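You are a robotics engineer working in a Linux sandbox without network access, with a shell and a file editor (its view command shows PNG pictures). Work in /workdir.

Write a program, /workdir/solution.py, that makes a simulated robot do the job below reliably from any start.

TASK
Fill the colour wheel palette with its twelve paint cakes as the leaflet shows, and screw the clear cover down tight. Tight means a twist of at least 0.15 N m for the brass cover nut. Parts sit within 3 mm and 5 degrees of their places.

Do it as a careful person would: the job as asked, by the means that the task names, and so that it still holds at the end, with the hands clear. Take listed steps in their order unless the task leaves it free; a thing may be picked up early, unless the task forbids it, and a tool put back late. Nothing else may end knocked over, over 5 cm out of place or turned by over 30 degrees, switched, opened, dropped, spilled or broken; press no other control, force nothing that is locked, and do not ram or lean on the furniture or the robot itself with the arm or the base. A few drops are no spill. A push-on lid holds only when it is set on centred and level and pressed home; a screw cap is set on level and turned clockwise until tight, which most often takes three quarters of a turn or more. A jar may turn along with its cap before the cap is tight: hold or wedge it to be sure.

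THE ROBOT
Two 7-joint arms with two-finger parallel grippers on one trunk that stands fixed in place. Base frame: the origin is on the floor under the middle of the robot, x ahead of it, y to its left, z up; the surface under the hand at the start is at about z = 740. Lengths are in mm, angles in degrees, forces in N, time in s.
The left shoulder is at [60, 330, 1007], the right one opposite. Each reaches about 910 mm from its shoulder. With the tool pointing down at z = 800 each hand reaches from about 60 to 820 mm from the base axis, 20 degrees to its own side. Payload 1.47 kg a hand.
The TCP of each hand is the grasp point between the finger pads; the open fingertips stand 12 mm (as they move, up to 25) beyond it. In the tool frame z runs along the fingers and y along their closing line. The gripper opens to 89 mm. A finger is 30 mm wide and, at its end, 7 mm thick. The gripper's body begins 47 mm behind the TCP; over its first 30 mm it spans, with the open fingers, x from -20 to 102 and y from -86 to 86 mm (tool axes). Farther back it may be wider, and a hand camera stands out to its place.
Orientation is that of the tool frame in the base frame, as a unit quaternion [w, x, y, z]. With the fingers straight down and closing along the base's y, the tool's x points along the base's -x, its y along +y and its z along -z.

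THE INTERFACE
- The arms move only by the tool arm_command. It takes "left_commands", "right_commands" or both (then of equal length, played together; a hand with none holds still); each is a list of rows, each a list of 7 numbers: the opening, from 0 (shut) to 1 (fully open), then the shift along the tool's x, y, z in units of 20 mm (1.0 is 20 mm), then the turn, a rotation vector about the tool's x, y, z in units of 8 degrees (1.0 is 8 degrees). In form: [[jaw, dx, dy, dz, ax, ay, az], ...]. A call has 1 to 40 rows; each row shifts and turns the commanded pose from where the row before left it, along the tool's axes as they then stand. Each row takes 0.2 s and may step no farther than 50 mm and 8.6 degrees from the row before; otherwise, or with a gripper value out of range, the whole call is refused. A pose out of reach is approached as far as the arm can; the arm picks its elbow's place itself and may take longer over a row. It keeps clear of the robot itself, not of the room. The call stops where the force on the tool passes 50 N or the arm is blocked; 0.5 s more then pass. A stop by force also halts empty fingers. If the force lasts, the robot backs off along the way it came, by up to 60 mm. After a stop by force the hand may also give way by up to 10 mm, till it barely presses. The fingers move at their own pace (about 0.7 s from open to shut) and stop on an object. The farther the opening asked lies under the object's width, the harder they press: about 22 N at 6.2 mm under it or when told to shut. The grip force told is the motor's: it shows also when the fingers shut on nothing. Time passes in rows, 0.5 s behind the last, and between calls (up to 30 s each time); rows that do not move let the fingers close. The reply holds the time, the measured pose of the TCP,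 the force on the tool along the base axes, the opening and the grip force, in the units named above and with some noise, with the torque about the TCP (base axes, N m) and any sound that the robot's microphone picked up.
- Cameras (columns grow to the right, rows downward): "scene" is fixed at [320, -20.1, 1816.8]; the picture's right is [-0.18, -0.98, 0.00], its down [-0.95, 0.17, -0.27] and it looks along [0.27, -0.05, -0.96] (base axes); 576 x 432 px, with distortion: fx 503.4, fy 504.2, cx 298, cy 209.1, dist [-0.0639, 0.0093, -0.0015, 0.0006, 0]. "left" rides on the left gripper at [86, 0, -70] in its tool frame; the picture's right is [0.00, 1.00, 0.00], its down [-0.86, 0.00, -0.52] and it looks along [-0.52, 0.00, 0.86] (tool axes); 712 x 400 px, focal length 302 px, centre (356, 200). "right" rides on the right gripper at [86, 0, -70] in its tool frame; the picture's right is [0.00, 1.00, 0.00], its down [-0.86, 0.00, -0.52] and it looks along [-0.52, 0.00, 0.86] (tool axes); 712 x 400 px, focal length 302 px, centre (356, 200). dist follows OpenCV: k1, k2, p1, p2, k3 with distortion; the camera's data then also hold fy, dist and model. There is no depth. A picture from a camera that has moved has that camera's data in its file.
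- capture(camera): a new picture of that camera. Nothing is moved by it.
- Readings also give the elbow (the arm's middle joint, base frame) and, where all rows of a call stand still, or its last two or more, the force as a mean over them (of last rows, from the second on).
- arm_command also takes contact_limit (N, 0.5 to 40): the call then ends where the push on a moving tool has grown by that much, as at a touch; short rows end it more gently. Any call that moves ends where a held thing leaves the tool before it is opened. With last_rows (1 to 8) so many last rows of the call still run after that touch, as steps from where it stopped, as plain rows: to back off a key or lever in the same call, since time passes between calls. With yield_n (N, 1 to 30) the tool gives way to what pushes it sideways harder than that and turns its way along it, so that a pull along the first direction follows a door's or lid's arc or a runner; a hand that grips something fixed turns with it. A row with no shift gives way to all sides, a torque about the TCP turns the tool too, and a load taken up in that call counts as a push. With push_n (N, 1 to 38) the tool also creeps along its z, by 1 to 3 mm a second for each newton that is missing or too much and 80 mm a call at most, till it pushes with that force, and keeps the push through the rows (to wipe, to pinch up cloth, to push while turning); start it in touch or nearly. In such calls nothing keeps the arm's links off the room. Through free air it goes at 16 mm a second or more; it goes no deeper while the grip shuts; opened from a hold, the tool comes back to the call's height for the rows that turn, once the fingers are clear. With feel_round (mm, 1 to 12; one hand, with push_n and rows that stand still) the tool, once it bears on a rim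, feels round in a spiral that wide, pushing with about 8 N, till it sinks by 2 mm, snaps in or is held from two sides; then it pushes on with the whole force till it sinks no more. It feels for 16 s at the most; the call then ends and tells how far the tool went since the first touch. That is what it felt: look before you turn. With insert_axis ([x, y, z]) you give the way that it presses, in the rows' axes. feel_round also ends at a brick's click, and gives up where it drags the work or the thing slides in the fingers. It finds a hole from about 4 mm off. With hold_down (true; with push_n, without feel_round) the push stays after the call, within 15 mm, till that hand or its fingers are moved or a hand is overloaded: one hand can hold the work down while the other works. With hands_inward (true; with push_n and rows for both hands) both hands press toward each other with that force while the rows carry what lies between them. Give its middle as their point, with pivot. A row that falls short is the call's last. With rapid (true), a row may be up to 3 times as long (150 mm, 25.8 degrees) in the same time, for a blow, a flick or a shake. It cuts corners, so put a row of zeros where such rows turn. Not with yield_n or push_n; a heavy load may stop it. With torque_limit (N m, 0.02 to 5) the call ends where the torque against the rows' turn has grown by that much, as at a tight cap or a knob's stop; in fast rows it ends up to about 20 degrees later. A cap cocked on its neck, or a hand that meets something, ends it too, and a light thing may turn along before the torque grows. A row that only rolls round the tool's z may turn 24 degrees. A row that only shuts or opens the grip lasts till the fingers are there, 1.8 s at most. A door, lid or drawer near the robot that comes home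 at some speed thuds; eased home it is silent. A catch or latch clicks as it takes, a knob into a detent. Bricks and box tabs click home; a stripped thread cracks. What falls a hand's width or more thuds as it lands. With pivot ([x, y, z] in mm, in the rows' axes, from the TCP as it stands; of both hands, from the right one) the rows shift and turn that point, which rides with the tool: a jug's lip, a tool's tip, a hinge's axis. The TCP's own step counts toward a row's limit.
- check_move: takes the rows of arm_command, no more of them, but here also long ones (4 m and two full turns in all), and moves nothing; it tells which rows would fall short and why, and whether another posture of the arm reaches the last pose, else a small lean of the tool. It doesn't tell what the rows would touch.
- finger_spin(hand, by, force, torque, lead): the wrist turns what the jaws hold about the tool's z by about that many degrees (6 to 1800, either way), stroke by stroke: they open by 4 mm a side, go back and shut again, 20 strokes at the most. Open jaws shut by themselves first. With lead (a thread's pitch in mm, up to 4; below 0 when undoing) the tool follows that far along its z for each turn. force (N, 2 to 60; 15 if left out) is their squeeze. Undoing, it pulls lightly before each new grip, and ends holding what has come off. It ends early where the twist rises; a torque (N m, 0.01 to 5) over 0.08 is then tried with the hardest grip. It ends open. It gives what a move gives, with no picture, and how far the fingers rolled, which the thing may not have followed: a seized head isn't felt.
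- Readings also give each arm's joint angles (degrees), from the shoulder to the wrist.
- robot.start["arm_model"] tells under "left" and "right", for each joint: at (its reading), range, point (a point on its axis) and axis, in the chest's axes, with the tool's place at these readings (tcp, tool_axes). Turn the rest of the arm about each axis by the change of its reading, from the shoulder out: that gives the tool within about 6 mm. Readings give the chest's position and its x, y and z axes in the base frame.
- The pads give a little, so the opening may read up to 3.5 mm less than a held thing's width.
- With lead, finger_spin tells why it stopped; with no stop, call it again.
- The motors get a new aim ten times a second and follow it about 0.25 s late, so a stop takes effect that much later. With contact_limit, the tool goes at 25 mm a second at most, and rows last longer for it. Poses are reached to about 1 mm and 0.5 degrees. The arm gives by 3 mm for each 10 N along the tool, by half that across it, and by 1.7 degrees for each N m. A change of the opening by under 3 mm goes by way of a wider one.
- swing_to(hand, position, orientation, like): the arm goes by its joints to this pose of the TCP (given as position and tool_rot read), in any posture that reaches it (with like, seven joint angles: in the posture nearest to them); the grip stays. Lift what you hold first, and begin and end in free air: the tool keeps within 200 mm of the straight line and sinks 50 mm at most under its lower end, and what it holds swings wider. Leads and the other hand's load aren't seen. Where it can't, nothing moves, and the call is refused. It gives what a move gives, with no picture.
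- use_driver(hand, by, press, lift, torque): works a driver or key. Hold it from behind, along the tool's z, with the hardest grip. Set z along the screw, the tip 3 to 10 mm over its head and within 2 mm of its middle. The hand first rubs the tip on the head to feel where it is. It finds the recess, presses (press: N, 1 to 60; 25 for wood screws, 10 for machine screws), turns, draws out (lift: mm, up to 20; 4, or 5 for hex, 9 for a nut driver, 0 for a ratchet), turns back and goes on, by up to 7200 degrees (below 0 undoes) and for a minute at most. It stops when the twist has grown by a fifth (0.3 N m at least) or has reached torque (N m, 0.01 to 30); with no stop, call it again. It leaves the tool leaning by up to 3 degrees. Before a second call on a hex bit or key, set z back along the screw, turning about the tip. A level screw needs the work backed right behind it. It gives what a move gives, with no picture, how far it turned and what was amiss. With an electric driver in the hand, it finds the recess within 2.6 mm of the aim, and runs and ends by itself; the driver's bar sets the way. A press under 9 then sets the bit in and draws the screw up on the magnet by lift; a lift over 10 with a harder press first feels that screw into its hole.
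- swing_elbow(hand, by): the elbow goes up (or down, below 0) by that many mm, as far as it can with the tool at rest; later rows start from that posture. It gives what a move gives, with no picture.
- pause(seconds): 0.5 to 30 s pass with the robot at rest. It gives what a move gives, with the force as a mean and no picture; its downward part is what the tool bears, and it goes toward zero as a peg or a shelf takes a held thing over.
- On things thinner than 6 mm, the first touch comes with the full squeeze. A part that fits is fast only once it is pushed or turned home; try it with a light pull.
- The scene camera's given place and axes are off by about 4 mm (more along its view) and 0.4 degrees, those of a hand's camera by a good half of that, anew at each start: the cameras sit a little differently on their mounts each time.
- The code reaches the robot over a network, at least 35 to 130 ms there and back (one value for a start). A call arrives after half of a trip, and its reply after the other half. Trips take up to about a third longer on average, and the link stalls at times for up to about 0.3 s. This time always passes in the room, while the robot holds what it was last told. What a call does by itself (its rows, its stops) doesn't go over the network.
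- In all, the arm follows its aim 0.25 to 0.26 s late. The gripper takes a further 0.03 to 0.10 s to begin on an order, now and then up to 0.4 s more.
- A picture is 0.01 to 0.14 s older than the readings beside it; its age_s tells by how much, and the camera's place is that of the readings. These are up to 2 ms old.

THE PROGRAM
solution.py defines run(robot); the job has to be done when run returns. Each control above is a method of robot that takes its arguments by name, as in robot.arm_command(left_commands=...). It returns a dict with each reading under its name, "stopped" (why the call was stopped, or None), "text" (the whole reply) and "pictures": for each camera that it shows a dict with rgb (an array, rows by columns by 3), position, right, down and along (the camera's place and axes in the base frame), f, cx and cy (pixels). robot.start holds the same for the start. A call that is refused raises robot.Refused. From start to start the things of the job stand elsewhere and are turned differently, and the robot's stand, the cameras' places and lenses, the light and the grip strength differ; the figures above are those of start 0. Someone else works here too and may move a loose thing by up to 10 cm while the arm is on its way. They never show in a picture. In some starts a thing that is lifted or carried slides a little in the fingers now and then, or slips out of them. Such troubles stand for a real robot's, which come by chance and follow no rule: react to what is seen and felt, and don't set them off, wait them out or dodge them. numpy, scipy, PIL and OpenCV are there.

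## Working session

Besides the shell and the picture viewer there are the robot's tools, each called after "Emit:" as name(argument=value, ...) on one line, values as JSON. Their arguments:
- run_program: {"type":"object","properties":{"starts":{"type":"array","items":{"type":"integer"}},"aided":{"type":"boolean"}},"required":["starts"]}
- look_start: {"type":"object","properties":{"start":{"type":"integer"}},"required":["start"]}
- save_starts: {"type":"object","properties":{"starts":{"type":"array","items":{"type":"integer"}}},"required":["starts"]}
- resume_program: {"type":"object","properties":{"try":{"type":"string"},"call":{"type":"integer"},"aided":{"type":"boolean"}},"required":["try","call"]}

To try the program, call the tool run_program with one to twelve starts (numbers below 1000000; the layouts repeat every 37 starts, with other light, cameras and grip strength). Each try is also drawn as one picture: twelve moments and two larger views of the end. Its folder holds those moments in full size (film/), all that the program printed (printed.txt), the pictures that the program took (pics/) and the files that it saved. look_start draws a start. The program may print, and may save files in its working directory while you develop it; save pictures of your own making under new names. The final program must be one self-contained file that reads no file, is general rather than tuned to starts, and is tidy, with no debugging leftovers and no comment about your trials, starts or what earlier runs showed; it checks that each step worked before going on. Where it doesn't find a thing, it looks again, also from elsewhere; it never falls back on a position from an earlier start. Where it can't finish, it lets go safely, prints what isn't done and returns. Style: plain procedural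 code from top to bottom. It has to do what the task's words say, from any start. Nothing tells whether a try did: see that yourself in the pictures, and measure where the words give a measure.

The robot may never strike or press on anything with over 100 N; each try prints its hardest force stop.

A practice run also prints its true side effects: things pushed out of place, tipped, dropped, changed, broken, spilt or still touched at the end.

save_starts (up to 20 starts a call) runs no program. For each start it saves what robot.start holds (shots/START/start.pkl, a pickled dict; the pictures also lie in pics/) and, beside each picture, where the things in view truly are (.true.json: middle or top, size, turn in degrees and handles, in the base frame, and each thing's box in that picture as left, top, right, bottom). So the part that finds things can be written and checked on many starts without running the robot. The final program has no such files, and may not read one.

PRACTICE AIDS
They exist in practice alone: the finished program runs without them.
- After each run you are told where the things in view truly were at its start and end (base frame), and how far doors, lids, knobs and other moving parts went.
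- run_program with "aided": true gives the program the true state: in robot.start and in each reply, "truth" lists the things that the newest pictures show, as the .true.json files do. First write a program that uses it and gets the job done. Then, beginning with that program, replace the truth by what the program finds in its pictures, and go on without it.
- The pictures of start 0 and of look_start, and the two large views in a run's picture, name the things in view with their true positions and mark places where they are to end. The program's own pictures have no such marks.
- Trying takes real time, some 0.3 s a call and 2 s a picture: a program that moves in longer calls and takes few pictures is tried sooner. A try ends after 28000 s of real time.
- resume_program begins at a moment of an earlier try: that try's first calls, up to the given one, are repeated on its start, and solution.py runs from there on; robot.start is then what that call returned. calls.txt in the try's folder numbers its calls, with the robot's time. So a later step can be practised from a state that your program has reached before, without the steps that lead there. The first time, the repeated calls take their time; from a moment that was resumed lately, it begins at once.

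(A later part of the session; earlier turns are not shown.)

```bash
cd /workdir && cat src/c_view.py src/d_fit.py
```

```text
# ---------------------------------------------------------------- pictures

def look(w, hand):
    """A picture from the hand at rest, with the pose it was taken from."""
    w.reply = w.robot.pause(seconds=0.5)
    picture = w.robot.capture(camera=hand)["pictures"][hand]
    return make_view(w, hand, picture, measured(w, hand)[0], gap(w, hand))


def make_view(w, hand, picture, place, opening):
    axes = np.column_stack([picture["right"], picture["down"], picture["along"]])
    rot = Rotation.from_matrix(axes @ CAMERA_AXES.T).as_matrix()
    rgb = np.asarray(picture["rgb"], np.float32)
    view = Record(hand=hand, place=place, rot=rot, rgb=rgb, light=(rgb / 255) ** 2.2, f=picture["f"],
                  middle=np.array([picture["cx"], picture["cy"]]) - 0.5, edges=None)
    mount_camera(view, w.mount[hand])
    view.free = np.ones(rgb.shape[:2], np.uint8)
    tip = np.interp(opening, [0, 26, 53, 70, 89], [24.5, 25, 22.5, 18.5, 12])
    for side in (-1, 1):
        finger = [[x, side * (opening / 2 + y), tip + z] for x in (-16, 16)
                  for y, z in ((-1, -1), (8, -1), (-1, -70), (13, -30), (32, -70))]
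        hide(view, place + np.array(finger) @ rot.T)
    view.free = cv2.erode(view.free, np.ones((7, 7), np.uint8), borderValue=0)
    return view


def hide(view, points):
    """Mark the part of a view that lies behind these points as out of sight."""
    corners = np.clip(project(view, points), -3000, 3000).round().astype(np.int32)
    view.free = cv2.fillConvexPoly(view.free.copy(), cv2.convexHull(corners), 0)


def halved(view):
    """The same view at half the size, for searching near things."""
    small = Record(**vars(view))
    small.rgb = cv2.resize(view.rgb, None, fx=0.5, fy=0.5, interpolation=cv2.INTER_AREA)
    small.light = (small.rgb / 255) ** 2.2
    small.free = view.free[::2, ::2] & view.free[1::2, 1::2]
    small.f, small.middle, small.edges = view.f / 2, view.middle / 2 - 0.25, None
    return small


def mount_camera(view, mount):
    """Place the camera; mount is its shift and turn from where it should sit on the hand."""
    axes = view.rot @ CAMERA_AXES
    view.eye = view.place + view.rot @ CAMERA_PLACE + axes @ mount[:3]
    view.axes = axes @ turn(mount[3:])


def project(view, points):
    q = (points - view.eye) @ view.axes
    return view.middle + view.f * q[..., :2] / np.maximum(q[..., 2:], 1.0)


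def sample(image, pixels, how=cv2.INTER_LINEAR):
    grid = np.asarray(pixels, np.float32).reshape(-1, pixels.shape[-2], 2)
    values = cv2.remap(image, np.clip(grid, -50, 2000), None, how)
    return values.reshape(pixels.shape[:-1] + image.shape[2:])


def in_sight(view, pixels):
    return sample(view.free, pixels, cv2.INTER_NEAREST) > 0


def on_plane(view, pixel, height):
    ray = view.axes @ np.append((pixel - view.middle) / view.f, 1.0)
    return view.eye + ray * (height - view.eye[2]) / ray[2]


def look_from(w, hand, place, rot):
    """Look from a tool pose, or from the nearest one that is easy to reach."""
    if not holding(w, hand):
        w.jaw[hand] = 1.0
    travel(w, hand, easy_place(w, hand, np.array(place, float)), rot)
    return look(w, hand)


# ---------------------------------------------------------------- fitting shapes to edges
# An outline has a row for each of its points: the point, the step along the edge, and which
# side is brighter (1 the outer, -1 the inner, 0 either). A pose has a centre and a rot.

def pose(centre, rot):
    return Record(centre=np.array(centre, float), rot=rot)


def circle(centre, radius, count, brighter=0):
    out = level(np.arange(count) * 360.0 / count)
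    along = np.cross(UP, out) * radius * 2 * np.pi / count
    return np.column_stack([centre + radius * out, along, np.full(count, brighter)])


def line(start, end, count):
    t = (np.arange(count)[:, None] + 0.5) / count
    return np.column_stack([start + t * (end - start), 0 * t + (end - start) / count, 0 * t])


def rim(eye, radius, height, facing, rounding, count):
    """What an eye sees of a rounded circular edge that faces up (1) or down (-1)."""
    rows = circle(height * UP, radius, count)
    out, ray = rows[:, :3] * [1, 1, 0] / radius, eye - rows[:, :3]
    towards = (out * ray).sum(1)
    normal = unit(np.abs(np.column_stack([ray[:, 2], towards])))
    rows[:, :3] -= rounding * ((1 - normal[:, :1]) * out + (1 - normal[:, 1:]) * facing * UP)
    return rows[(towards > 0) | (facing * ray[:, 2] > 0)]


def drum(size):
    """The outline that a round part shows to an eye."""
    radius, half, foot = size
    upper, lower = ROUNDING[size]

    def outline(eye):
        parts = [rim(eye, radius, half, 1, upper, 28), rim(eye, radius, foot - half, -1, lower, 28)]
        if size == NUT and abs(eye[2]) > half:
            parts.append(circle(np.sign(eye[2]) * half * UP, NUT_HOLE, 10))
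            if eye[2] < 0:
                parts += [rim(eye, NUT_BOSS, -half, -1, 0.0, 16), rim(eye, NUT_BOSS, foot - half, 1, 0.0, 16)]
        if length(eye[:2]) > radius:
            for side in (-1, 1):
                out = radius * level(compass(eye) + side * np.degrees(np.arccos(radius / length(eye[:2]))))
                parts.append(line(out + (foot + lower - half) * UP, out + (half - upper) * UP, 6))
        return np.vstack(parts)
    return outline


def well_centre(index):
    """Middle of a well's rim in the palette's axes, whose x points at the yellow dot."""
    return WELL_CIRCLE * level(-30.0 * index) + WELL_HEIGHT * UP


def palette_outline(wells, dots=DOTS):
    parts = [circle(0 * UP, DISC_RADIUS, 96), circle(HUB_HEIGHT * UP, HUB_RADIUS, 20)]
    parts += [circle(DOT_CIRCLE * level(-30.0 * i), DOT_RADIUS, 16, 1) for i in dots]
    for i in wells:
        parts += [circle(well_centre(i), WELL_INNER, 20, 1), circle(well_centre(i), WELL_OUTER, 20, -1)]
    return lambda eye: np.vstack(parts)


def placed(shape, at, view):
    """Points, steps and bright sides of a shape at a pose, as a view sees it."""
    rows = shape((view.eye - at.centre) @ at.rot)
    return at.centre + rows[:, :3] @ at.rot.T, rows[:, 3:6] @ at.rot.T, rows[:, 6]


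def edge_maps(view):
    """For eight directions, how clearly each pixel lies on a sharp edge, from 0 to 255."""
    if view.edges is None:
        tone = cv2.GaussianBlur(np.log(view.rgb + 12) @ TONES, (0, 0), 0.7)
        dx, dy = (cv2.Sobel(tone, -1, a, 1 - a) / 8 for a in (1, 0))
        xx, xy, yy = (dx * dx).sum(2), (dx * dy).sum(2), (dy * dy).sum(2)
        across = [np.sqrt(np.abs(c * c * xx + 2 * c * s * xy + s * s * yy))
                  for c, s, _ in level(22.5 * np.arange(8)).tolist()]
        maps = []
        for k in range(8):
            near, far = ([np.roll(across[k], np.round(r * side * level(22.5 * k)[1::-1]).astype(int), (0, 1))
                          for side in (-1, 1)] for r in (1.1, 3.0))
            sharp = np.maximum(across[k] - 0.7 * across[k - 4] - 0.7 * np.minimum(*far) - 0.003, 0)
            crest = (255 * sharp / (sharp + 0.015) * (across[k] >= np.maximum(*near))).astype(np.uint8)
            wide = cv2.dilate(crest, np.ones((3, 3)))
            maps.append(crest // 5 + wide // 2 + (cv2.dilate(wide, np.ones((3, 3))) * 0.3).astype(np.uint8))
        view.edges = np.array(maps)
    return view.edges


def evidence(view, shape, at, shifts):
    """For each shift of a pose: the length of outline that the picture bears out, and that in sight."""
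    points, steps, _ = placed(shape, at, view)
    q = ((points - view.eye) @ view.axes + (shifts @ view.axes)[:, None]).astype(np.float32)
    slant = q[..., :2] / np.maximum(q[..., 2:], 1.0)
    steps = (steps @ view.axes).astype(np.float32)
    dx, dy = steps[:, 0] - slant[..., 0] * steps[:, 2], steps[:, 1] - slant[..., 1] * steps[:, 2]
    direction = (np.arctan2(dx, -dy) * (8 / np.pi) + 8.5).astype(int) % 8
    column, row = (np.clip(view.middle[k] + 0.5 + view.f * slant[..., k], 0, view.free.shape[1 - k] - 1)
                   .astype(int) for k in (0, 1))
    seen = np.hypot(dx, dy) * view.free[row, column]
    return np.array([(edge_maps(view)[direction, row, column] * seen).sum(1) / 255, seen.sum(1)])


def find_edges(view, pixels, normals, brighter, reach):
    """Offset along each normal to the clearest edge nearby, and how strong that edge is."""
    steps = np.arange(-reach - 1.5, reach + 1.6, 0.5)
    lines = pixels[:, None] + normals[:, None] * steps[:, None]
    aside = normals[:, None, ::-1] * [1, -1]
    profile = sum(sample(view.light, lines + k * aside, cv2.INTER_CUBIC) for k in (-1, 0, 1)) / 3
    profile = profile / (np.abs(profile).mean(1, keepdims=True) + 0.004)
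    slope = (profile[:, 4:] - profile[:, :-4]) @ TONES
    strength = length(slope) * (brighter[:, None] * slope[..., 0] >= 0)
    before, here, after = strength[:, :-2], strength[:, 1:-1], strength[:, 2:]
    offsets = steps[3:-3] + 0.25 * (before - after) / np.minimum(before - 2 * here + after, -1e-6)
    peaks = here * ((here > before) & (here > after))
    best = (peaks / (1 + (offsets / reach) ** 2)).argmax(1)
    rows = np.arange(len(pixels))
    return offsets[rows, best], peaks[rows, best]


def edge_equations(view, shape, at, reach):
    """Misfit of the outline in pixels, its weights, and its slopes by the pose and by the mount."""
    points, steps, brighter = placed(shape, at, view)
    pixels = project(view, points)
    along = (project(view, points + 0.1 * steps) - pixels) * 10
    normals = unit(along)[:, ::-1] * [-1, 1]
    misfit, strength = find_edges(view, pixels, normals, brighter, reach)
    misfit = np.clip(misfit, -reach, reach)
    weight = np.minimum(strength / 0.15, 1.0) ** 2
    seen = in_sight(view, pixels[None])[0] * np.minimum(length(along) / 3, 1.0)
    q = (points - view.eye) @ view.axes
    depth = np.maximum(q[:, 2:], 1.0)
    slope = np.hstack([normals, -(normals * q[:, :2]).sum(1, keepdims=True) / depth]) * view.f / depth
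    by_mount = -np.hstack([slope, np.radians(np.cross(q, slope))])
    slope = slope @ view.axes.T
    by_pose = np.hstack([slope, np.radians(np.cross(points - at.centre, slope))])
    return misfit, weight * seen, np.hstack([by_pose, by_mount]), seen


def fit(views, shape, start, spread, reaches, axes=np.eye(3), mount=None):
    """Adjust a pose to the edges; spread is its leeway in mm and degrees along axes. A mount that
    is given is adjusted too. The result's support is the share of the outline in sight that fits."""
    basis = np.kron(np.eye(4), np.eye(3))
    basis[:3, :3] = basis[3:6, 3:6] = axes
    leeway = np.concatenate([spread, [1e-4] * 6 if mount is None else [4.0] * 3 + [0.5] * 3])
    stiffness = np.diag(1 / leeway ** 2)
    at, change = start, np.zeros(12)
    for reach in reaches:
        misfit, weight, slopes, seen = (np.concatenate(part) for part in
                                        zip(*[edge_equations(v, shape, at, reach) for v in views]))
        slopes, step = slopes @ basis, np.zeros(12)
        for scale in (0.5 * reach, 0.3 * reach, 0.2 * reach):
            trust = slopes.T * weight / (1 + ((misfit - slopes @ step) / scale) ** 2) / scale ** 2 / 4
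            step = np.linalg.solve(trust @ slopes + stiffness, trust @ misfit - stiffness @ change)
        change += step
        at = pose(start.centre + axes @ change[:3], turn(axes @ change[3:6]) @ start.rot)
        if mount is not None:
            mount += step[6:]
            for view in views:
                mount_camera(view, mount)
    at.support = weight @ np.exp(-((misfit - slopes @ step) / 0.9) ** 2) / (seen.sum() + 3)
    return at
```

```bash
cd /workdir && cat src/e_find.py src/f_plan.py
```

```text
# ---------------------------------------------------------------- finding things

def grid(x_from, x_to, y_from, y_to, step):
    x, y = np.meshgrid(np.arange(x_from, x_to + 0.01, step), np.arange(y_from, y_to + 0.01, step), indexing="ij")
    return np.stack([x, y, 0 * x], axis=-1)


def around(reach, step):
    return grid(-reach, reach, -reach, reach, step)


def score_map(views, shape, at, shifts, doubt):
    """How well the views bear out a shape at each shift; doubt mm of outline count as missing anyhow."""
    parts = np.array_split(shifts.reshape(-1, 3), shifts.size // 3000 + 1)
    found, seen = sum(np.hstack([evidence(view, shape, at, part) for part in parts]) for view in views)
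    return (found / (seen + doubt)).reshape(shifts.shape[:2])


def best_shift(views, shape, at, shifts, doubt):
    scores = score_map(views, shape, at, shifts, doubt)
    best = pose(at.centre + shifts.reshape(-1, 3)[scores.argmax()], at.rot)
    best.score = scores.max()
    return best


def score_of(views, shape, at):
    return score_map(views, shape, at, around(0, 1), 25).item()


def colours_at(view, points):
    """Linear colours at points, and which of them are in sight."""
    pixels = project(view, points)
    return sample(view.light, pixels), in_sight(view, pixels)


def board_outline(eye):
    """The board's upper edges, but for those whose side shows."""
    corners = np.array([[1, 1, 0], [-1, 1, 0], [-1, -1, 0], [1, -1, 0]]) * np.append(BOARD_HALF, 0)
    sides = np.vstack([line(corners[k - 1], corners[k], 80) for k in range(4)])
    return sides[((eye - sides[:, :3]) * unit(np.cross(sides[:, 3:6], UP))).sum(1) < 20]


def find_board(w, views):
    """The board is the wooden oblong on the grey table."""
    cells = grid(250, 950, -700, 550, 5.0) + BOARD_TOP * UP
    total, count = 0.0, 0.0
    for view in views:
        colour, seen = colours_at(view, cells)
        warmth = np.log((colour[..., 0] + 0.003) / (colour[..., 2] + 0.003))
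        total, count = total + np.clip(warmth, -0.3, 1.4) * seen, count + seen
    wood = total / np.maximum(count, 1)
    wood = (wood - np.mean(np.percentile(wood[count > 0], [20, 85]))) * (count > 0)
    inside = ndimage.uniform_filter(wood, (BOARD_HALF * 2 / 5).astype(int), mode="constant")
    start = pose(cells.reshape(-1, 3)[inside.argmax()], np.eye(3))
    board = fit(views, board_outline, start, [20, 20, 0.01, 0.01, 0.01, 3], (14, 10, 6, 3))
    if inside.max() < 0.15 or board.support < 0.1:
        return False
    w.board = board
    return True


def leaflet_corners(height):
    """Corners of the leaflet about the middle of its foot."""
    return np.array([[z * LEAFLET_LEAN, y * LEAFLET_HALF, z] for y, z in ((1, height), (1, 0), (-1, 0), (-1, height))])


def find_leaflet(w, views):
    """The leaflet's foot, somewhere along the board's far edge."""
    corners = leaflet_corners(120.0)
    sides = np.vstack([line(corners[k], corners[k + 1], 30) for k in range(3)])
    start = pose(w.board.centre + [BOARD_HALF[0] + LEAFLET_GAP, 0, TABLE - BOARD_TOP + 4], np.eye(3))
    cells = grid(-6, 12, -200, 200, 2.0)
    scores = score_map(views, lambda eye: sides, start, cells, 300)
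    w.leaflet = start.centre + cells.reshape(-1, 3)[scores.argmax()]


def palette_rest(w, centre):
    """The pose in which the palette rests here: flat, or tipped from the board's edge to the table."""
    inset = board_inset(w, centre)
    if inset > 0 or inset < -DISC_RADIUS:
        return pose([*centre[:2], ground(w, centre) + DISC_THICK], np.eye(3))
    slope = (BOARD_TOP - TABLE) / (DISC_RADIUS - inset)
    tip = turn(np.degrees(slope) * np.cross(UP, off_board(w, centre)))
    return pose([*centre[:2], TABLE + slope * DISC_RADIUS + DISC_THICK], tip)


def find_palette(w, views, area):
    """Rim and hub give the palette's place, the wells and the coloured dots its turn."""
    disc = np.vstack([circle(0 * UP, DISC_RADIUS, 64), circle(HUB_HEIGHT * UP, HUB_RADIUS, 12)])
    cells = grid(*area, 3.0)
    scores = score_map(views, lambda eye: disc, pose((BOARD_TOP + DISC_THICK - 2) * UP, np.eye(3)), cells, 500)
    peaks = np.flatnonzero(scores == ndimage.maximum_filter(scores, 9))
    empty = [i for i, name in enumerate(CAKES) if name not in w.seated]
    rings, found = palette_outline(range(12), ()), []
    for peak in peaks[np.argsort(-scores.flat[peaks])[:4]]:
        rest = palette_rest(w, cells.reshape(-1, 3)[peak])
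        rest = best_shift(views, lambda eye: disc, rest, around(8, 2.0), 500)
        found.append(max((best_shift(views, rings, pose(rest.centre, rest.rot @ turn(a * UP)), around(4, 2.0), 1500)
                          for a in np.arange(0, 30, 1.5)), key=lambda p: p.score))
    best = max(found, key=lambda p: p.score)
    spots = DOT_CIRCLE * level(-30.0 * np.arange(12))[:, None] + circle(0 * UP, 3.5, 6)[:, :3]
    tints = []
    for view in views:
        colour, seen = colours_at(view, best.centre + spots @ best.rot.T)
        if seen.all(1).sum() >= 7:
            tint = np.where(seen.all(1)[:, None], np.log(colour.mean(1) + 0.01), np.nan)
            tint -= np.nanmedian(tint, 0)
            tints.append(np.nan_to_num(tint - tint.mean(1, keepdims=True)))
    if best.score < 0.2 or not tints:
        return None
    tints = np.mean(tints, 0)
    match = np.array([[tints[(k + i) % 12] @ unit(tint_of(ALBEDO[name])) for i, name in DOTS.items()]
                      for k in range(12)])
    k = np.clip(match, -0.5, 0.5).sum(1).argmax()
    if np.sort(match[k])[1] < 0.15:
        return None
    best.rot = best.rot @ turn(-30.0 * k * UP)
    return fit(views, palette_outline(empty), best, [4, 4, 2, 1.5, 1.5, 3], (4, 3, 2))


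def tint_of(colour):
    tint = np.log(np.asarray(colour) + 0.02)
    return tint - tint.mean(-1, keepdims=True)


def cover_outline(eye):
    return np.vstack([drum(KNOB)(eye), circle((COVER_PLATE - KNOB[1]) * UP, COVER_RADIUS, 72)])


def find_cover(w, views, area):
    """The clear cover shows by its green rim and knob."""
    cells = grid(*area, 3.0)
    scores = score_map(views, cover_outline, pose([*cells.mean((0, 1))[:2], BOARD_TOP + KNOB[1]], np.eye(3)),
                       cells - cells.mean((0, 1)), 500)
    scores[length(cells[..., :2] - w.palette.centre[:2]) < 40] = 0
    centre = cells.reshape(-1, 3)[scores.argmax()]
    best = best_shift(views, cover_outline, pose(centre + (ground(w, centre) + KNOB[1]) * UP, np.eye(3)),
                      around(8, 2.0), 500)
    return fit(views, cover_outline, best, [4, 4, 1, 1, 1, 0.01], (4, 3, 2)) if best.score > 0.25 else None


def closed_spots(view):
    """Places in a view that edges surround at about a cake's radius, with how fully they do."""
    edges, ring = edge_maps(view) * view.free, 0.0
    for k in range(16):
        ray = np.zeros((39, 39), np.uint8)
        ends = np.round(19 + np.outer([7, 19], level(22.5 * k)[:2])).astype(int).tolist()
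        ring = ring + cv2.dilate(edges[k % 8], cv2.line(ray, ends[0], ends[1], 1)) / (16 * 255)
    ring = cv2.GaussianBlur(ring, (0, 0), 2.5)
    rows, columns = np.nonzero((ring == ndimage.maximum_filter(ring, 21)) & (ring > 0.55))
    return [(ring[r, c], on_plane(view, np.array([c, r]), BOARD_TOP + 10)) for r, c in zip(rows, columns)]


def underside(size, axis):
    """How high the middle of a round part with this axis is above its lowest point."""
    radius, half, foot = size
    return max(half * abs(axis[2]), (half - foot * (axis[2] > 0)) * abs(axis[2]) + radius * length(axis[:2]))


def resting(w, size, centre, axis):
    """The pose of a round part that rests here with this axis."""
    lowest = centre + (8 * unit(axis * [1, 1, 0]) if 0.2 < axis[2] < 0.98 else 0)
    return pose([*centre[:2], floor(w, lowest) + underside(size, axis)], frame_about(axis, level(0)))


def uneven(w, point):
    return on_palette(w, point, 20) and not ("cover" in w.seated and on_palette(w, point, -10))


def drum_guesses(w, views, size, near, reach):
    """The best pose of a round part near a place for each way to rest: upright, leaning, lying."""
    shape, shifts, guesses = drum(size), around(reach, 2.0), []
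    tilts = {0: [0], 90: range(0, 360, 15), 180: [0]} if size == NUT else {0: [0], 90: range(0, 180, 15)}
    if uneven(w, near):
        tilts.update({tilt: range(0, 360, 30) for tilt in (22, 45)})
        shifts = np.vstack([shifts + height * UP for height in (0.0, -3.6, -7.3)])
    elif abs(board_inset(w, near)) < 30:
        tilts.update({tilt: compass(off_board(w, near)) + np.arange(-45, 46, 15) for tilt in (26, 40)})
    for tilt, directions in tilts.items():
        found = []
        for direction in directions:
            axis = turn(tilt * level(direction + 90)) @ UP
            at = best_shift(views, shape, resting(w, size, near, axis), shifts, 25)
            rest = resting(w, size, at.centre, axis)
            if rest.centre[2] != at.centre[2] and not uneven(w, near):
                at = best_shift(views, shape, rest, around(6, 2.0), 25)
            found.append(at)
        guesses.append(max(found, key=lambda at: at.score))
        guesses[-1].score -= 0.025 * (tilt != 0)
    return sorted(guesses, key=lambda at: -at.score)


def refine_drum(w, views, size, guess):
    """Fit a resting part closely to the first view; where its height isn't known, to all of them."""
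    rough, leans = uneven(w, guess.centre), 0.2 < guess.rot[2, 2] < 0.99
    spread = [3, 3, 3 if rough else 1 if leans else 0.2] + [8 if leans or rough else 0.01] * 2 + [8]
    guess = best_shift(views[:1], drum(size), guess, around(3.0, 0.6), 25)
    return fit(views if rough else views[:1], drum(size), guess, spread,
               (4, 3, 2, 1.5) if rough or guess.rot[2, 2] < 0.99 else (2, 1.5))


def albedo_of(w, views, at):
    """The colour of a round part's upper side, as a share of what the table would show there."""
    top = at.centre + 9 * UP + circle(0 * UP, 7.5, 16)[:, :3]
    beside = at.centre + np.vstack([circle(0 * UP, r, 24)[:, :3] for r in (25, 33)])
    beside[:, 2] = ground(w, beside)
    under = np.where(beside[:, 2:] > TABLE, WOOD, 1.0)
    white = on_palette(w, beside)
    beside[white, 2], under[white] = w.palette.centre[2], ENAMEL
    albedos = []
    for view in views:
        (colour, seen), (light, lit) = colours_at(view, top[None]), colours_at(view, beside[None])
        if seen.sum() > 4 and lit.sum() > 4:
            light = (light[0] + 0.002)[lit[0]] / under[lit[0]]
            level_of = light.mean(1, keepdims=True)
            light = np.median(light / level_of, 0) * np.percentile(level_of, 60)
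            albedos.append(np.median(colour[seen], 0) / light)
    return np.median(albedos, 0) if albedos else None


def find_drums(w, views, near, reach, palette_too):
    """All that looks like a cake or the nut within reach of a place, with its colour."""
    views = [Record(**vars(v)) for v in views if edge_maps(v) is not None]
    for view in views:
        hide(view, w.leaflet + leaflet_corners(270.0) * [1, 1.02, 1])
    found, tried = [], [seat_of(w, name).centre for name in w.seated if name in CAKES]
    for _, spot in sorted((s for view in views for s in closed_spots(view)), key=lambda s: -s[0]):
        ring = spot + circle(0 * UP, 14.0, 6)[:, :3]
        seeing = [v for v in views if in_sight(v, project(v, ring)[None]).mean() > 0.6]
        seeing = sorted(seeing, key=lambda v: length(v.eye - spot))[:3]
        if (not seeing or length(spot[:2] - near[:2]) > reach
                or not (AREA[0] < spot[0] < AREA[1] and AREA[2] < spot[1] < AREA[3])
                or any(length(spot[:2] - p[:2]) < 10 for p in tried)
                or any(length(spot[:2] - at.centre[:2]) < 24 for at in found if at.score > 0.55)
                or ("cover" in w.things and length(spot[:2] - w.things["cover"].centre[:2]) < 28)
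                or (on_palette(w, spot, 8) and not palette_too)):
            continue
        tried.append(spot)
        at = drum_guesses(w, seeing, CAKE, spot, 10)[0]
        at.views = seeing
        found.append(at)
    found = sorted((at for at in found if at.score > 0.25), key=lambda at: -at.score)
    return [at for k, at in enumerate(found) if all(length(at.centre - b.centre) > 20 for b in found[:k])]


# ---------------------------------------------------------------- planning

def size_of(name):
    return NUT if name == "nut" else KNOB if name == "cover" else CAKE


def shape_of(name):
    return cover_outline if name == "cover" else drum(size_of(name))


def heights_of(name):
    return HEIGHTS["cake" if name in CAKES else name]


def seat_of(w, name):
    """The pose in which a part belongs."""
    local = heights_of(name)[2] * UP
    if name in CAKES:
        local[:2] = well_centre(CAKES.index(name))[:2]
    return pose(w.palette.centre + w.palette.rot @ local, w.palette.rot)


def board_inset(w, points):
    """How far points lie inside the board's outline; below 0 outside it."""
    local = np.abs((points - w.board.centre)[..., :2] @ w.board.rot[:2, :2]) - BOARD_HALF
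    return -(length(np.maximum(local, 0)) + np.minimum(local.max(-1), 0))


def off_board(w, point):
    """The level direction that leads from the board across its nearest edge."""
    return unit(board_inset(w, point - np.eye(3)) - board_inset(w, point + np.eye(3)))


def on_palette(w, points, margin=0.0):
    return length(points[..., :2] - w.palette.centre[:2]) < DISC_RADIUS + margin


def ground(w, points, margin=0.0):
    """Height of table or board under points, which count as margin mm wide."""
    return np.where(board_inset(w, points) > -margin, BOARD_TOP, TABLE)


def floor(w, points, margin=0.0):
    """The same, with the palette and the rims of its wells, or its cover."""
    away, axis = (points - w.palette.centre)[..., :2], w.palette.rot[:, 2]
    rims = np.abs(length(away) - WELL_CIRCLE) < WELL_OUTER + margin
    top = w.palette.centre[2] - away @ axis[:2] / axis[2]
    top = top + (HUB_HEIGHT + COVER_PLATE if "cover" in w.seated else WELL_HEIGHT * rims)
    return np.where(on_palette(w, points, margin), top, ground(w, points, margin))


def from_column(points, centre, radius, top):
    """Distance from points to an upright column."""
    d = np.stack([length(points[..., :2] - centre[:2]) - radius, points[..., 2] - top], -1)
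    return length(np.maximum(d, 0)) + np.minimum(d.max(-1), 0)


def room(w, points, but):
    """Distance from points to the nearest thing other than the named one."""
    middle = w.palette.centre
    columns = [(middle, HUB_RADIUS, middle[2] + HUB_HEIGHT), (middle, 3.0, middle[2] + STUD_HEIGHT)]
    for name, thing in {**w.things, **{name: seat_of(w, name) for name in w.seated}}.items():
        if name != but:
            (radius, half, _), leaning = size_of(name), thing.rot[2, 2] < 0.98
            columns.append((thing.centre, radius + 3 * leaning, thing.centre[2] + half + 5 * leaning))
            if name == "cover":
                columns.append((thing.centre, COVER_RADIUS, thing.centre[2] - half + COVER_PLATE))
    x, y, z = np.moveaxis(points - w.leaflet, -1, 0)
    leaflet = np.maximum(0.86 * (LEAFLET_LEAN * z - x), np.abs(y) - LEAFLET_HALF)
    return np.min([from_column(points, *column) for column in columns] + [leaflet], axis=0)


def hand_points(opening):
    """Points on the fingers, and on the rest of the hand, in the tool's axes."""
    fingers = [[x, side * (opening / 2 + y), z] for side in (-1, 1) for x in (-15, -5, 5, 15)
               for y, z in ((0, TIP), (7, TIP), (7, TIP - 9), (14, TIP - 20), (16, TIP - 34))]
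    body = [[x, side * y, z] for side in (-1, 1) for x in (-20, 20)
            for y, z in ((opening / 2 + 32, -22), (opening / 2 + 44, -47), (35, -47), (0, -47))]
    body += [[x, y, z] for x, z in ((60, -47), (104, -47), (112, -95)) for y in (-26, 0, 26)]
    body += [[r * x, r * y, z] for x, y, _ in level(45.0 * np.arange(8))
             for r, z in ((40, -80), (45, -110), (50, -150), (55, -190), (60, -250))]
    return np.array(fingers, float), np.array(body, float)


def hand_cost(w, hand, place, rot, opening, but):
    """Cost of working at a tool pose: strain on the arm, and too little room round the hand."""
    parked = PARK[OTHER[hand]][:2] + [40.0, 0.0]
    if min(length(p[:2] - parked) for p in (place, place - WRIST_LENGTH * rot[:, 2])) < 250:
        return np.inf
    cost = max(strain(hand, place, rot), strain(hand, place - HOVER * rot[:, 2], rot))
    if cost == np.inf:
        return cost
    fingers, body = (place + p @ rot.T for p in hand_points(opening))
    clear = min(room(w, fingers, but).min(), room(w, body, but).min() - 4, (body[:, 2] - floor(w, body, 5)).min() - 4)
    return cost + 1.5 * max(0.0, 12.0 - clear) + 25.0 * max(0.0, 2.0 - clear)


def cheapest(w, options, name):
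    """Of options with a cost of their own, the one that is best together with the hand's cost."""
    best = None
    for option in sorted(options, key=lambda o: o.cost):
        if best and option.cost > best.cost:
            break
        option.cost += hand_cost(w, option.hand, option.place, option.rot, option.opening, name)
        if option.cost < (best.cost if best else 250.0):
            best = option
    return best


def lean_of(axis):
    """Angle of an axis, in the tool's axes, about the closing line; above 0 towards the camera."""
    return (np.degrees(np.arctan2(axis[0], -axis[2])) + 130) % 360 - 130


def grasp_rotations(axis):
    """Tool orientations that close across the axis."""
    rotations = [frame_about(-axis, level(a)) for a in range(0, 360, 10) if axis[2] > 0.7]
    downs = [-UP] + [np.sin(np.radians(t)) * level(a) - np.cos(np.radians(t)) * UP
                     for t in (8, 16, 24, 32, 40, 47) for a in range(0, 360, 12)]
    return rotations + [frame_about(down, side * axis) for down in downs for side in (-1, 1)
                        if abs(down @ axis) < 0.995]


def plan_grasp(w, name, like=None):
    """The best way to take a part, or None; with like, the best of those close to that grasp.
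    A grasp is final if the right hand can seat the part without setting it down first."""
    thing, (radius, _, _) = w.things[name], size_of(name)
    opening, options = 2 * radius + 18.0, []
    tips = np.array([[x, y * s, TIP] for x in (-15, 0, 15) for y in (radius, opening / 2 + 7) for s in (-1, 1)])
    for rot in grasp_rotations(thing.rot[:, 2]):
        lean = lean_of(thing.rot[:, 2] @ rot)
        straight = abs(lean) < 1.0
        if (like and length(turn_between(like.rot, rot)) > 18) or (name == "cover" and not straight):
            continue
        depth = TIP - (6.5 if not straight else 0.0 if name in CAKES else 2.5)
        place = thing.centre - rot @ [-4.0 if lean > 50 else 0.0, 0.0, depth]
        points = place + tips @ rot.T
        short = max(0.0, (floor(w, points, 3) + 2.2 - points[:, 2]).max())
        cost = 0.25 * angle_between(rot[:, 2], -UP) + 0.5 * short + 8.0 * max(0.0, depth - short * rot[2, 2] - TIP)
        cost += 0.4 * abs(np.degrees(np.arcsin(rot[2, 1])))
        cost += np.interp(lean, [-130, -52, -48, -15, 60, 93, 97, 230], [90, 50, 10, 0, 0, 10, 30, 110])
        for hand in [like.hand] if like else OTHER:
            final = straight and hand == "right"
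            fault = sum(length(turn_between(g.rot, rot)) < 25 for g in w.failed if g.hand == hand)
            options.append(Record(hand=hand, place=place + short * UP, rot=rot, opening=opening, final=final,
                                  cost=cost + 22.0 * (not final) + 4.0 * (hand == "left") + 15.0 * fault
                                  + 0.02 * abs(compass(rot[:, 0] @ turn(compass(place - SHOULDER[hand]) * UP)))))
    return cheapest(w, options, name)


def plan_set_down(w, hand, name, tried):
    """The best way to stand a held part upright on a free spot that the right hand reaches."""
    radius, (start, start_rot), held = size_of(name)[0], w.aim[hand], w.held
    wide = COVER_RADIUS if name == "cover" else radius
    spots = grid(330, 740, -560, 220, 15.0).reshape(-1, 3)
    spots[:, 2] = ground(w, spots)
    free = np.minimum(room(w, spots, name), length((spots - w.palette.centre)[:, :2]) - DISC_RADIUS) - wide
    far = length((spots - SHOULDER["right"])[:, :2])
    costs = (0.02 * length(spots - start) + 0.02 * length(spots - w.palette.centre) + 0.6 * np.maximum(38 - free, 0)
             + 0.1 * np.maximum(np.abs(far - 520) - 120, 0))
    fine = (free > 12) & (np.abs(board_inset(w, spots)) > wide + 18) & (far < 690)
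    fine &= length((spots - PARK["left"])[:, :2] - [40.0, 0.0]) > 262
    for spot in tried:
        fine &= length((spots - spot)[:, :2]) > 45
    lean, options = lean_of(held.rot[:, 2]), []
    for tilt in {np.clip(lean + change, -24.0, 62.0) for change in (0, -12, -24, 12)}:
        rest = min(abs(lean - tilt), 45.0)
        for heading in range(0, 360, 15):
            rot = tool(heading, tilt)
            cost = 0.4 * rest + 2.0 * max(0.0, rest - 28) + 0.15 * abs(tilt) + 0.04 * length(turn_between(start_rot, rot))
            centre = underside(size_of(name), rot @ held.rot[:, 2]) * UP
            options += [Record(hand=hand, place=spots[k] + centre - rot @ held.centre, rot=rot, spot=spots[k],
                               opening=2 * radius + 18.0, cost=cost + costs[k])
                        for k in np.flatnonzero(fine)[np.argsort(costs[fine])[:80]]]
    return cheapest(w, options, name)


def plan_seating(w, name, like=None):
    """The best tool pose for the held part to sit in its place, or None; with like, at that heading."""
    seat, axis, options = seat_of(w, name), w.held.rot[:, 2], []
    if abs(lean_of(axis)) > 16:
        return None
    for heading in [like.heading] if like else range(0, 360, 10):
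        rot = aligning(tool(heading) @ axis, seat.rot[:, 2]) @ tool(heading)
        roll = posture("right", seat.centre, rot)[0][6] - w.reply["right_joint angles"][6]
        options.append(Record(hand="right", place=seat.centre - rot @ w.held.centre, rot=rot, heading=heading,
                              opening=2 * size_of(name)[0] + 8.0, cost=0.02 * abs(roll)))
    return cheapest(w, options, name)


def palette_cost(w, centres):
    """How badly the palette would stand: wells out of the right hand's reach, or apt to tip."""
    far = length((centres - SHOULDER["right"])[..., :2])
    return np.maximum(np.abs(far - 505.0) - 122.0, 0) + 0.7 * np.maximum(45.0 - np.abs(board_inset(w, centres)), 0)


def plan_slide(w):
    """A short slide that leaves the palette standing better, or None."""
    now = w.palette.centre
    centres = now + around(44, 2.0).reshape(-1, 3)
    costs = palette_cost(w, centres) + 0.05 * length(centres - now)
    costs[length((centres - w.palette_home)[:, :2]) > 44] = np.inf
    costs[board_inset(w, centres) * board_inset(w, now) < 0] = np.inf
    for name, thing in w.things.items():
        needed = DISC_RADIUS + (COVER_RADIUS if name == "cover" else 16.0) + 6.0
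        for t in (0.3, 0.6, 1.0):
            costs[length((now + t * (centres - now) - thing.centre)[:, :2])
                  < min(needed, length((now - thing.centre)[:2]))] = np.inf
    return centres[costs.argmin()] - now if costs.min() < palette_cost(w, now) - 5.0 else None
```

```bash
cd /workdir && cat src/g_track.py src/h_job.py
```

```text
# ---------------------------------------------------------------- keeping track of things

def survey(w, attempt):
    """Views of the whole work place; each attempt looks from other places."""
    aside = (0.0, 60.0, -60.0)[attempt % 3]
    return [look_from(w, hand, [x, y + aside, 996.0 - tilt], tool(0, tilt)) for hand, x, y, tilt in SURVEY]


def look_over(w, hand, spot):
    """Views of a spot from above and from either side."""
    views = []
    for aside in ([-85.0, -75.0], [-15.0, 75.0]):
        place = np.array([*(spot[:2] + aside), 930.0])
        place[1] = np.clip(place[1], *((-20.0, 330.0) if hand == "left" else (-600.0, 130.0)))
        place = easy_place(w, hand, place)
        wanted = 26 + np.degrees(np.arctan2(spot[0] - place[0] - 55, 280))
        tilt = min(range(-10, 46, 5), key=lambda t: 0.2 * abs(t - wanted) + strain(hand, place, tool(0, t)))
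        views.append(look_from(w, hand, place, tool(0, tilt)))
    return views


def palette_now(w):
    """The palette's outline with what it holds by now."""
    empty = [i for i, name in enumerate(CAKES) if name not in w.seated]
    tops = [circle(well_centre(i) + (HEIGHTS["cake"][2] + CAKE[1] - WELL_HEIGHT) * UP, CAKE[0], 20)
            for i in range(12) if i not in empty]
    rows = np.vstack([palette_outline(empty)(UP)] + tops)
    if "cover" in w.seated:
        rows = np.vstack(tops + [circle((HUB_HEIGHT + COVER_PLATE) * UP, COVER_RADIUS, 72),
                                 circle((HUB_HEIGHT + 2 * KNOB[1]) * UP, KNOB[0], 28)])
    return lambda eye: rows


def measure_palette(w, mount=None):
    """Fit the palette from four sides; the same views tell how the camera sits on the right hand."""
    bearing, views = compass(w.palette.centre - SHOULDER["right"]), []
    for roll, tilt in ((-135, -5), (-45, 25), (45, 25), (135, -5)):
        rot = tool(bearing + roll, tilt)
        eye = w.palette.centre - 215 * rot @ CAMERA_AXES[:, 2]
        views.append(look_from(w, "right", eye - rot @ CAMERA_PLACE, rot))
    at = fit(views, palette_now(w), w.palette, [5, 5, 3, 2, 2, 3], (9, 7, 5, 3, 2, 1.5, 1.5), mount=mount)
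    if at.support > 0.25:
        w.palette = at
    return at.support > 0.25


def palette_stands(w, view):
    """Whether a close view shows the palette about where it was; small shifts are taken over."""
    at = fit([view], palette_now(w), w.palette, [2, 2, 0.01, 0.01, 0.01, 1.5], (5, 3, 2, 1.5), w.palette.rot)
    if at.support > 0.25:
        w.palette = at
    return at.support > 0.25


def search_palette(w):
    x, y, _ = w.palette.centre
    for aside in ([0, 0, 0], [-60, 50, 0], [40, -60, 0]):
        found = find_palette(w, look_over(w, "right", w.palette.centre + aside), (x - 130, x + 130, y - 130, y + 130))
        if found:
            w.palette = found
            if holding(w, "right") or measure_palette(w):
                return
    raise GiveUp("the palette can't be found")


def colour_cost(albedo, name):
    """How unlike the named part's a colour is, in tint and in brightness."""
    a, b = (np.log(c + 0.15 * c.max() + 0.01) for c in (albedo, np.array(ALBEDO[name])))
    tint = a - b - (a - b).mean()
    return tint @ tint / 0.25 ** 2, ((a.max() - b.max()) / 0.55) ** 2


def name_drums(w, found, fell_from=None):
    """Give the loose parts' names to what was found, by colour, shape and last known place."""
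    names = [name for name in CAKES + ["nut"] if name not in w.seated]
    costs, poses = np.full((len(names), len(found) + len(names)), 9.0), {}
    for k, cake in enumerate(found):
        albedo, nut = albedo_of(w, cake.views, cake), drum_guesses(w, cake.views, NUT, cake.centre, 6)[0]
        nut.views = cake.views
        if cake.rot[2, 2] < 0.2:
            away = off_board(w, cake.centre) if fell_from is None else cake.centre - fell_from
            cake.rot = frame_about(cake.rot[:, 2] * (1 if cake.rot[:2, 2] @ away[:2] > 0 else -1), UP)
        for i, name in enumerate(names):
            at, other = (nut, cake) if name == "nut" else (cake, nut)
            cost = 99.0 if albedo is None else min(sum(colour_cost(albedo, name)), 4.0 if name == "nut" else 99.0)
            cost += 40 * max(0.0, 0.55 - at.score) + np.clip(60 * (other.score - at.score), 0, 7)
            if name in w.things:
                moved = length((at.centre - w.things[name].centre)[:2])
                cost += 99.0 if moved > 45 else moved / 10 - 2
            if at.score < 0.55 and any(length((at.centre - spot)[:2]) < 12 for spot in w.vacant):
                cost = 99.0
            costs[i, k], poses[i, k] = cost, at
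    for i, k in zip(*optimize.linear_sum_assignment(costs)):
        if k < len(found) and costs[i, k] < 9.0:
            w.things[names[i]] = poses[i, k]


def search(w, name, near=None, fell=False):
    """Find a part that is not where it was: first round the place it was near, then everywhere."""
    w.things.pop(name, None)
    for attempt in range(near is None or len(w.vacant) > 2, 4):
        if attempt == 0:
            views, reach = look_over(w, "left" if near[1] > 130 else "right", near), 190.0
        else:
            views, reach = survey(w, attempt + len(w.vacant)), 1000.0
        middle = w.board.centre if attempt else near
        if name == "cover":
            x, y, _ = middle
            found = find_cover(w, views, AREA if attempt else (x - 140, x + 140, y - 140, y + 140))
            if found:
                w.things[name] = found
        else:
            name_drums(w, find_drums(w, views, middle, reach, True), near if fell else None)
        if name in w.things:
            return
    raise GiveUp(f"the {name} part can't be found")


def inspect(w, name, view):
    """Measure a part again from close by. False if it isn't there."""
    last, size, small = w.things[name], size_of(name), halved(view)
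    if name == "cover":
        guess = best_shift([small], cover_outline, last, around(14, 2.0), 100)
        at = fit([view], cover_outline, guess, [3, 3, 2, 1.5, 1.5, 0.01], (5, 3, 2))
        at.score = score_of([small], cover_outline, at)
    else:
        guess = drum_guesses(w, [small] + last.views[:2], size, last.centre, 8)[0]
        if name in CAKES and guess.rot[2, 2] < 0.2 and guess.rot[:2, 2] @ last.rot[:2, 2] < 0:
            guess.rot = guess.rot @ FLIP
        at = refine_drum(w, [view] + last.views, size, guess)
        at.score = score_of([small], drum(size), at)
        at.views = [small] + last.views[:1]
    if at.score < 0.4:
        w.vacant.append(last.centre)
        return False
    w.things[name] = at
    return True


def in_hand(w, name, view):
    """Measure where the held part sits in the tool's axes; it may have slid or turned between the pads."""
    shape, slides = shape_of(name), grid(-8, 8, -6, 12, 1.0)[..., [0, 2, 1]]
    last = pose(view.place + view.rot @ w.held.centre, view.rot @ w.held.rot)
    best = fit([view], shape, last, [0.5, 0.2, 0.4, 0.2, 1.0, 0.01], (3, 2, 1.5), view.rot)
    best.support += 0.06
    for swivel in (0, -5, 5, -10, 10, -16, 16, -22, 22, -30, 30, -38, 38, -47, 47, -56, 56, -66, 66, -78, 78, 90):
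        start = pose(last.centre, turn(swivel * view.rot[:, 1]) @ last.rot)
        scores = score_map([view], shape, start, slides @ view.rot.T, 25) - 0.008 * length(slides)
        start.centre += view.rot @ slides.reshape(-1, 3)[scores.argmax()]
        at = fit([view], shape, start, [2, 0.2, 3, 0.2, 3, 0.01], (5, 3, 2, 1.5), view.rot)
        at.support -= 0.001 * abs(swivel) + 0.006 * length(at.centre - last.centre)
        best = max(best, at, key=lambda p: p.support)
    if best.support > 0.25:
        w.held = pose((best.centre - view.place) @ view.rot, view.rot.T @ best.rot)


def sits(w, name, views):
    """Whether views show a part in its place."""
    seat, shape = seat_of(w, name), drum(CAKE_IN_WELL) if name in CAKES else shape_of(name)
    at = fit(views, shape, seat, [1, 1, 1.5, 4, 4, 0.01], (4, 3, 2, 1.5), seat.rot)
    return at.support > 0.3 and length(at.centre - seat.centre) < 2.8 and length(turn_between(seat.rot, at.rot)) < 6


# ---------------------------------------------------------------- the steps

def set_up(w):
    """Find everything, and learn from the palette how the cameras sit on the hands."""
    for attempt in range(3):
        views = survey(w, attempt)
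        w.palette = find_palette(w, views, (300, 800, -450, 200)) if find_board(w, views) else None
        if w.palette:
            find_leaflet(w, views)
            if measure_palette(w, w.mount["right"]):
                break
            w.mount["right"][:] = 0
    else:
        raise GiveUp("the board with the palette can't be found")
    left = [view for view in views if view.hand == "left"]
    left.append(look_from(w, "left", raised(w.palette.centre + [20, 170, 0], 900.0), tool(0)))
    fit(left, palette_now(w), w.palette, [0.01] * 6, (9, 7, 5, 3, 2, 1.5, 1.5), mount=w.mount["left"])
    for view in views:
        mount_camera(view, w.mount[view.hand])
    w.board = fit([view for view in views if view.hand == "right"], board_outline, w.board,
                  [5, 5, 0.01, 0.01, 0.01, 1], (5, 3, 2))
    w.palette_home = w.palette.centre
    cover = find_cover(w, views, AREA)
    if cover:
        w.things["cover"] = cover
    name_drums(w, find_drums(w, views, w.board.centre, 1000.0, False))


def slide_palette(w):
    """Draw the palette by its hub to where it stands firm and every well is within reach."""
    way = plan_slide(w)
    if way is None:
        return
    place = w.palette.centre + 28.0 * UP
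    rot = min((tool(heading) for heading in range(0, 360, 10)),
              key=lambda rot: strain("right", place, rot) + 10 * abs(rot[:, 0] @ unit(way)))
    w.jaw["right"] = 52.0 / FULL_GAP
    if not travel(w, "right", raised(place, HIGH), rot) or not palette_stands(w, look(w, "right")):
        search_palette(w)
        return
    place = w.palette.centre + 28.0 * UP
    if (home_in(w, "right", place + 55 * UP, rot, 1.5)
            and follow(w, "right", [(place, rot)], 5.0, contact_limit=8)):
        set_gap(w, "right", 0.0)
        shift(w, "right", way, 4.0, contact_limit=25)
        set_gap(w, "right", 52.0)
        w.palette.centre = w.palette.centre + (measured(w, "right")[0] - place) * [1, 1, 0]
    if not measure_palette(w):
        search_palette(w)


def take(w, name):
    """Pick a part up. The hand that has it, or None."""
    grasp = plan_grasp(w, name)
    if grasp is None:
        search(w, name, w.things[name].centre)
        return None
    hand = grasp.hand
    w.jaw[hand] = 0.75
    if not travel(w, hand, grasp.place - HOVER * grasp.rot[:, 2], grasp.rot):
        w.failed.append(grasp)
        return None
    if not inspect(w, name, look(w, hand)):
        search(w, name, w.things[name].centre)
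        return None
    thing, close = w.things[name], plan_grasp(w, name, grasp)
    if close is None or close.cost > grasp.cost + 15:
        return None
    w.jaw[hand] = close.opening / FULL_GAP
    above = close.place - 22.0 * close.rot[:, 2]
    if home_in(w, hand, above, close.rot, 1.5) and home_in(w, hand, close.place, close.rot, 1.5, contact_limit=8):
        set_gap(w, hand, 0.0)
        if abs(gap(w, hand) - 2 * size_of(name)[0] + 0.5) < 2.5:
            place, rot = measured(w, hand)
            w.held = pose((thing.centre - place) @ rot * [1, 0, 1],
                          turn([0, -lean_of(thing.rot[:, 2] @ rot), 0]) @ FLIP)
            del w.things[name]
            w.vacant = []
            shift(w, hand, (max(LOW, place[2] + 35) - place[2]) * UP, 12.0)
            return hand
        set_gap(w, hand, close.opening)
    w.failed.append(close)
    follow(w, hand, [(above, close.rot)])
    search(w, name, thing.centre)
    return None


def let_go(w, hand, opening):
    set_gap(w, hand, opening)
    shift(w, hand, -HOVER * w.aim[hand][1][:, 2], 12.0)
    w.jaw[hand] = 0.75
    shift(w, hand, 10.0 * UP, 5.0)


def set_down(w, hand, name):
    """Stand the held part on a free spot, as upright as the hand allows, unless it slips out on the way."""
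    tried = []
    while holding(w, hand):
        in_hand(w, name, look(w, hand))
        plan = plan_set_down(w, hand, name, tried)
        if plan is None or len(tried) > 4:
            raise GiveUp(f"there is no room to set the {name} part down")
        tried.append(plan.spot)
        if not travel(w, hand, plan.place + 32.0 * UP, plan.rot, HIGH if name == "cover" else LOW):
            continue
        shift(w, hand, -42.0 * UP, 3.0, contact_limit=4)
        place, rot = measured(w, hand)
        if holding(w, hand) and place[2] < plan.place[2] + 12:
            axis = rot @ w.held.rot[:, 2]
            at = resting(w, size_of(name), place + rot @ w.held.centre, UP if axis[2] > 0.6 else unit(axis * [1, 1, 0]))
            at.views, w.things[name], w.failed = [], at, []
            let_go(w, hand, plan.opening)
            if not inspect(w, name, look(w, hand)):
                search(w, name, at.centre, True)
            return
        shift(w, hand, 25.0 * UP, 8.0)


def aim_at_seat(w, name):
    """Bring the held part over its place and measure both. The pose in which it will sit, or None."""
    meets, _, ends = heights_of(name)
    for _ in range(3):
        plan = plan_seating(w, name)
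        if plan is None or not travel(w, "right", plan.place + (meets - ends + 24) * w.palette.rot[:, 2], plan.rot,
                                      LOW if name in CAKES else HIGH):
            return None
        view = look(w, "right")
        if not holding(w, "right"):
            return None
        in_hand(w, name, view)
        if palette_stands(w, view):
            closer = plan_seating(w, name, plan)
            if closer is None or length(closer.place - plan.place) < 12:
                return closer
        else:
            search_palette(w)
    return None


def put_in(w, name):
    """Lower the part in the right hand into its well or onto the stud. True once it is down."""
    meets, slides, ends = heights_of(name)
    for _ in range(3):
        plan, axis = aim_at_seat(w, name), w.palette.rot[:, 2]
        if plan is None:
            return False
        for clear, within in ((8.0, 1.0), (2.5, 0.35)):
            home_in(w, "right", plan.place + (meets - ends + clear) * axis, plan.rot, within, contact_limit=5)
        shift(w, "right", (slides - meets - 6) * axis, 2.5, contact_limit=5)
        for feel in (True, False):
            if not holding(w, "right"):
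                return False
            if (measured(w, "right")[0] - plan.place) @ axis + ends < slides + 2.8:
                return True
            if feel:
                send(w, "right", [[0.0] * 7] * 3, push_n=5, feel_round=3, insert_axis=(-axis @ plan.rot).tolist())
                w.aim["right"] = measured(w, "right")
        shift(w, "right", ((plan.place - measured(w, "right")[0]) @ axis + meets - ends + 8) * axis, 5.0)
    return False


def spin(w, by, torque):
    """Turn the nut clockwise. True if the twist rose to the torque."""
    w.reply = w.robot.finger_spin(hand="right", by=by, torque=torque, lead=THREAD_LEAD)
    w.aim["right"], w.jaw["right"] = measured(w, "right"), max(gap(w, "right"), 1.0) / FULL_GAP
    return "twist" in (w.reply["stopped"] or "")


def screw_down(w):
    """Run the nut down gently, then tighten it a little at a time. True if it is tight."""
    for _ in range(5):
        if spin(w, 720, 0.07):
            return any(spin(w, 30, TWIST) for _ in range(3))
        if w.reply["stopped"]:
            break
    return False


def bring_home(w, name):
    """Take a part to its place, by way of a free spot if it can't go there as it is held."""
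    w.failed, w.vacant = [], []
    for _ in range(14):
        if name not in w.things:
            search(w, name)
        if length(w.things[name].centre - seat_of(w, name).centre) < 5 and sits(w, name, w.things[name].views):
            break
        hand = take(w, name)
        if hand is None:
            continue
        if hand == "right" and put_in(w, name):
            w.tight = name == "nut" and screw_down(w)
            let_go(w, hand, 2 * size_of(name)[0] + 8.0)
            view = look(w, hand)
            if not palette_stands(w, view):
                search_palette(w)
            elif sits(w, name, [view]):
                break
        set_down(w, hand, name)
        if name not in w.things:
            search(w, name, measured(w, hand)[0], True)
    else:
        raise GiveUp(f"the {name} part won't go to its place")
    w.things.pop(name, None)
    w.seated.append(name)


def run(robot):
    w = Record(robot=robot, reply=robot.start, jaw={hand: 1.0 for hand in OTHER},
               mount={hand: np.zeros(6) for hand in OTHER}, leaflet=np.array([790.0, 0.0, TABLE]),
               things={}, seated=[], failed=[], vacant=[], tight=False)
    w.aim = {hand: measured(w, hand) for hand in OTHER}
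    try:
        set_up(w)
        slide_palette(w)
        for name in CAKES + ["cover", "nut"]:
            bring_home(w, name)
    except (GiveUp, robot.Refused) as reason:
        print("Stopped:", reason)
    for hand in OTHER:
        travel(w, hand, PARK[hand], tool(0))
    missing = [name for name in CAKES + ["cover", "nut"] if name not in w.seated]
    print("Not in place: " + ", ".join(missing) if missing else "Done." if w.tight else "The nut isn't tight.")
```

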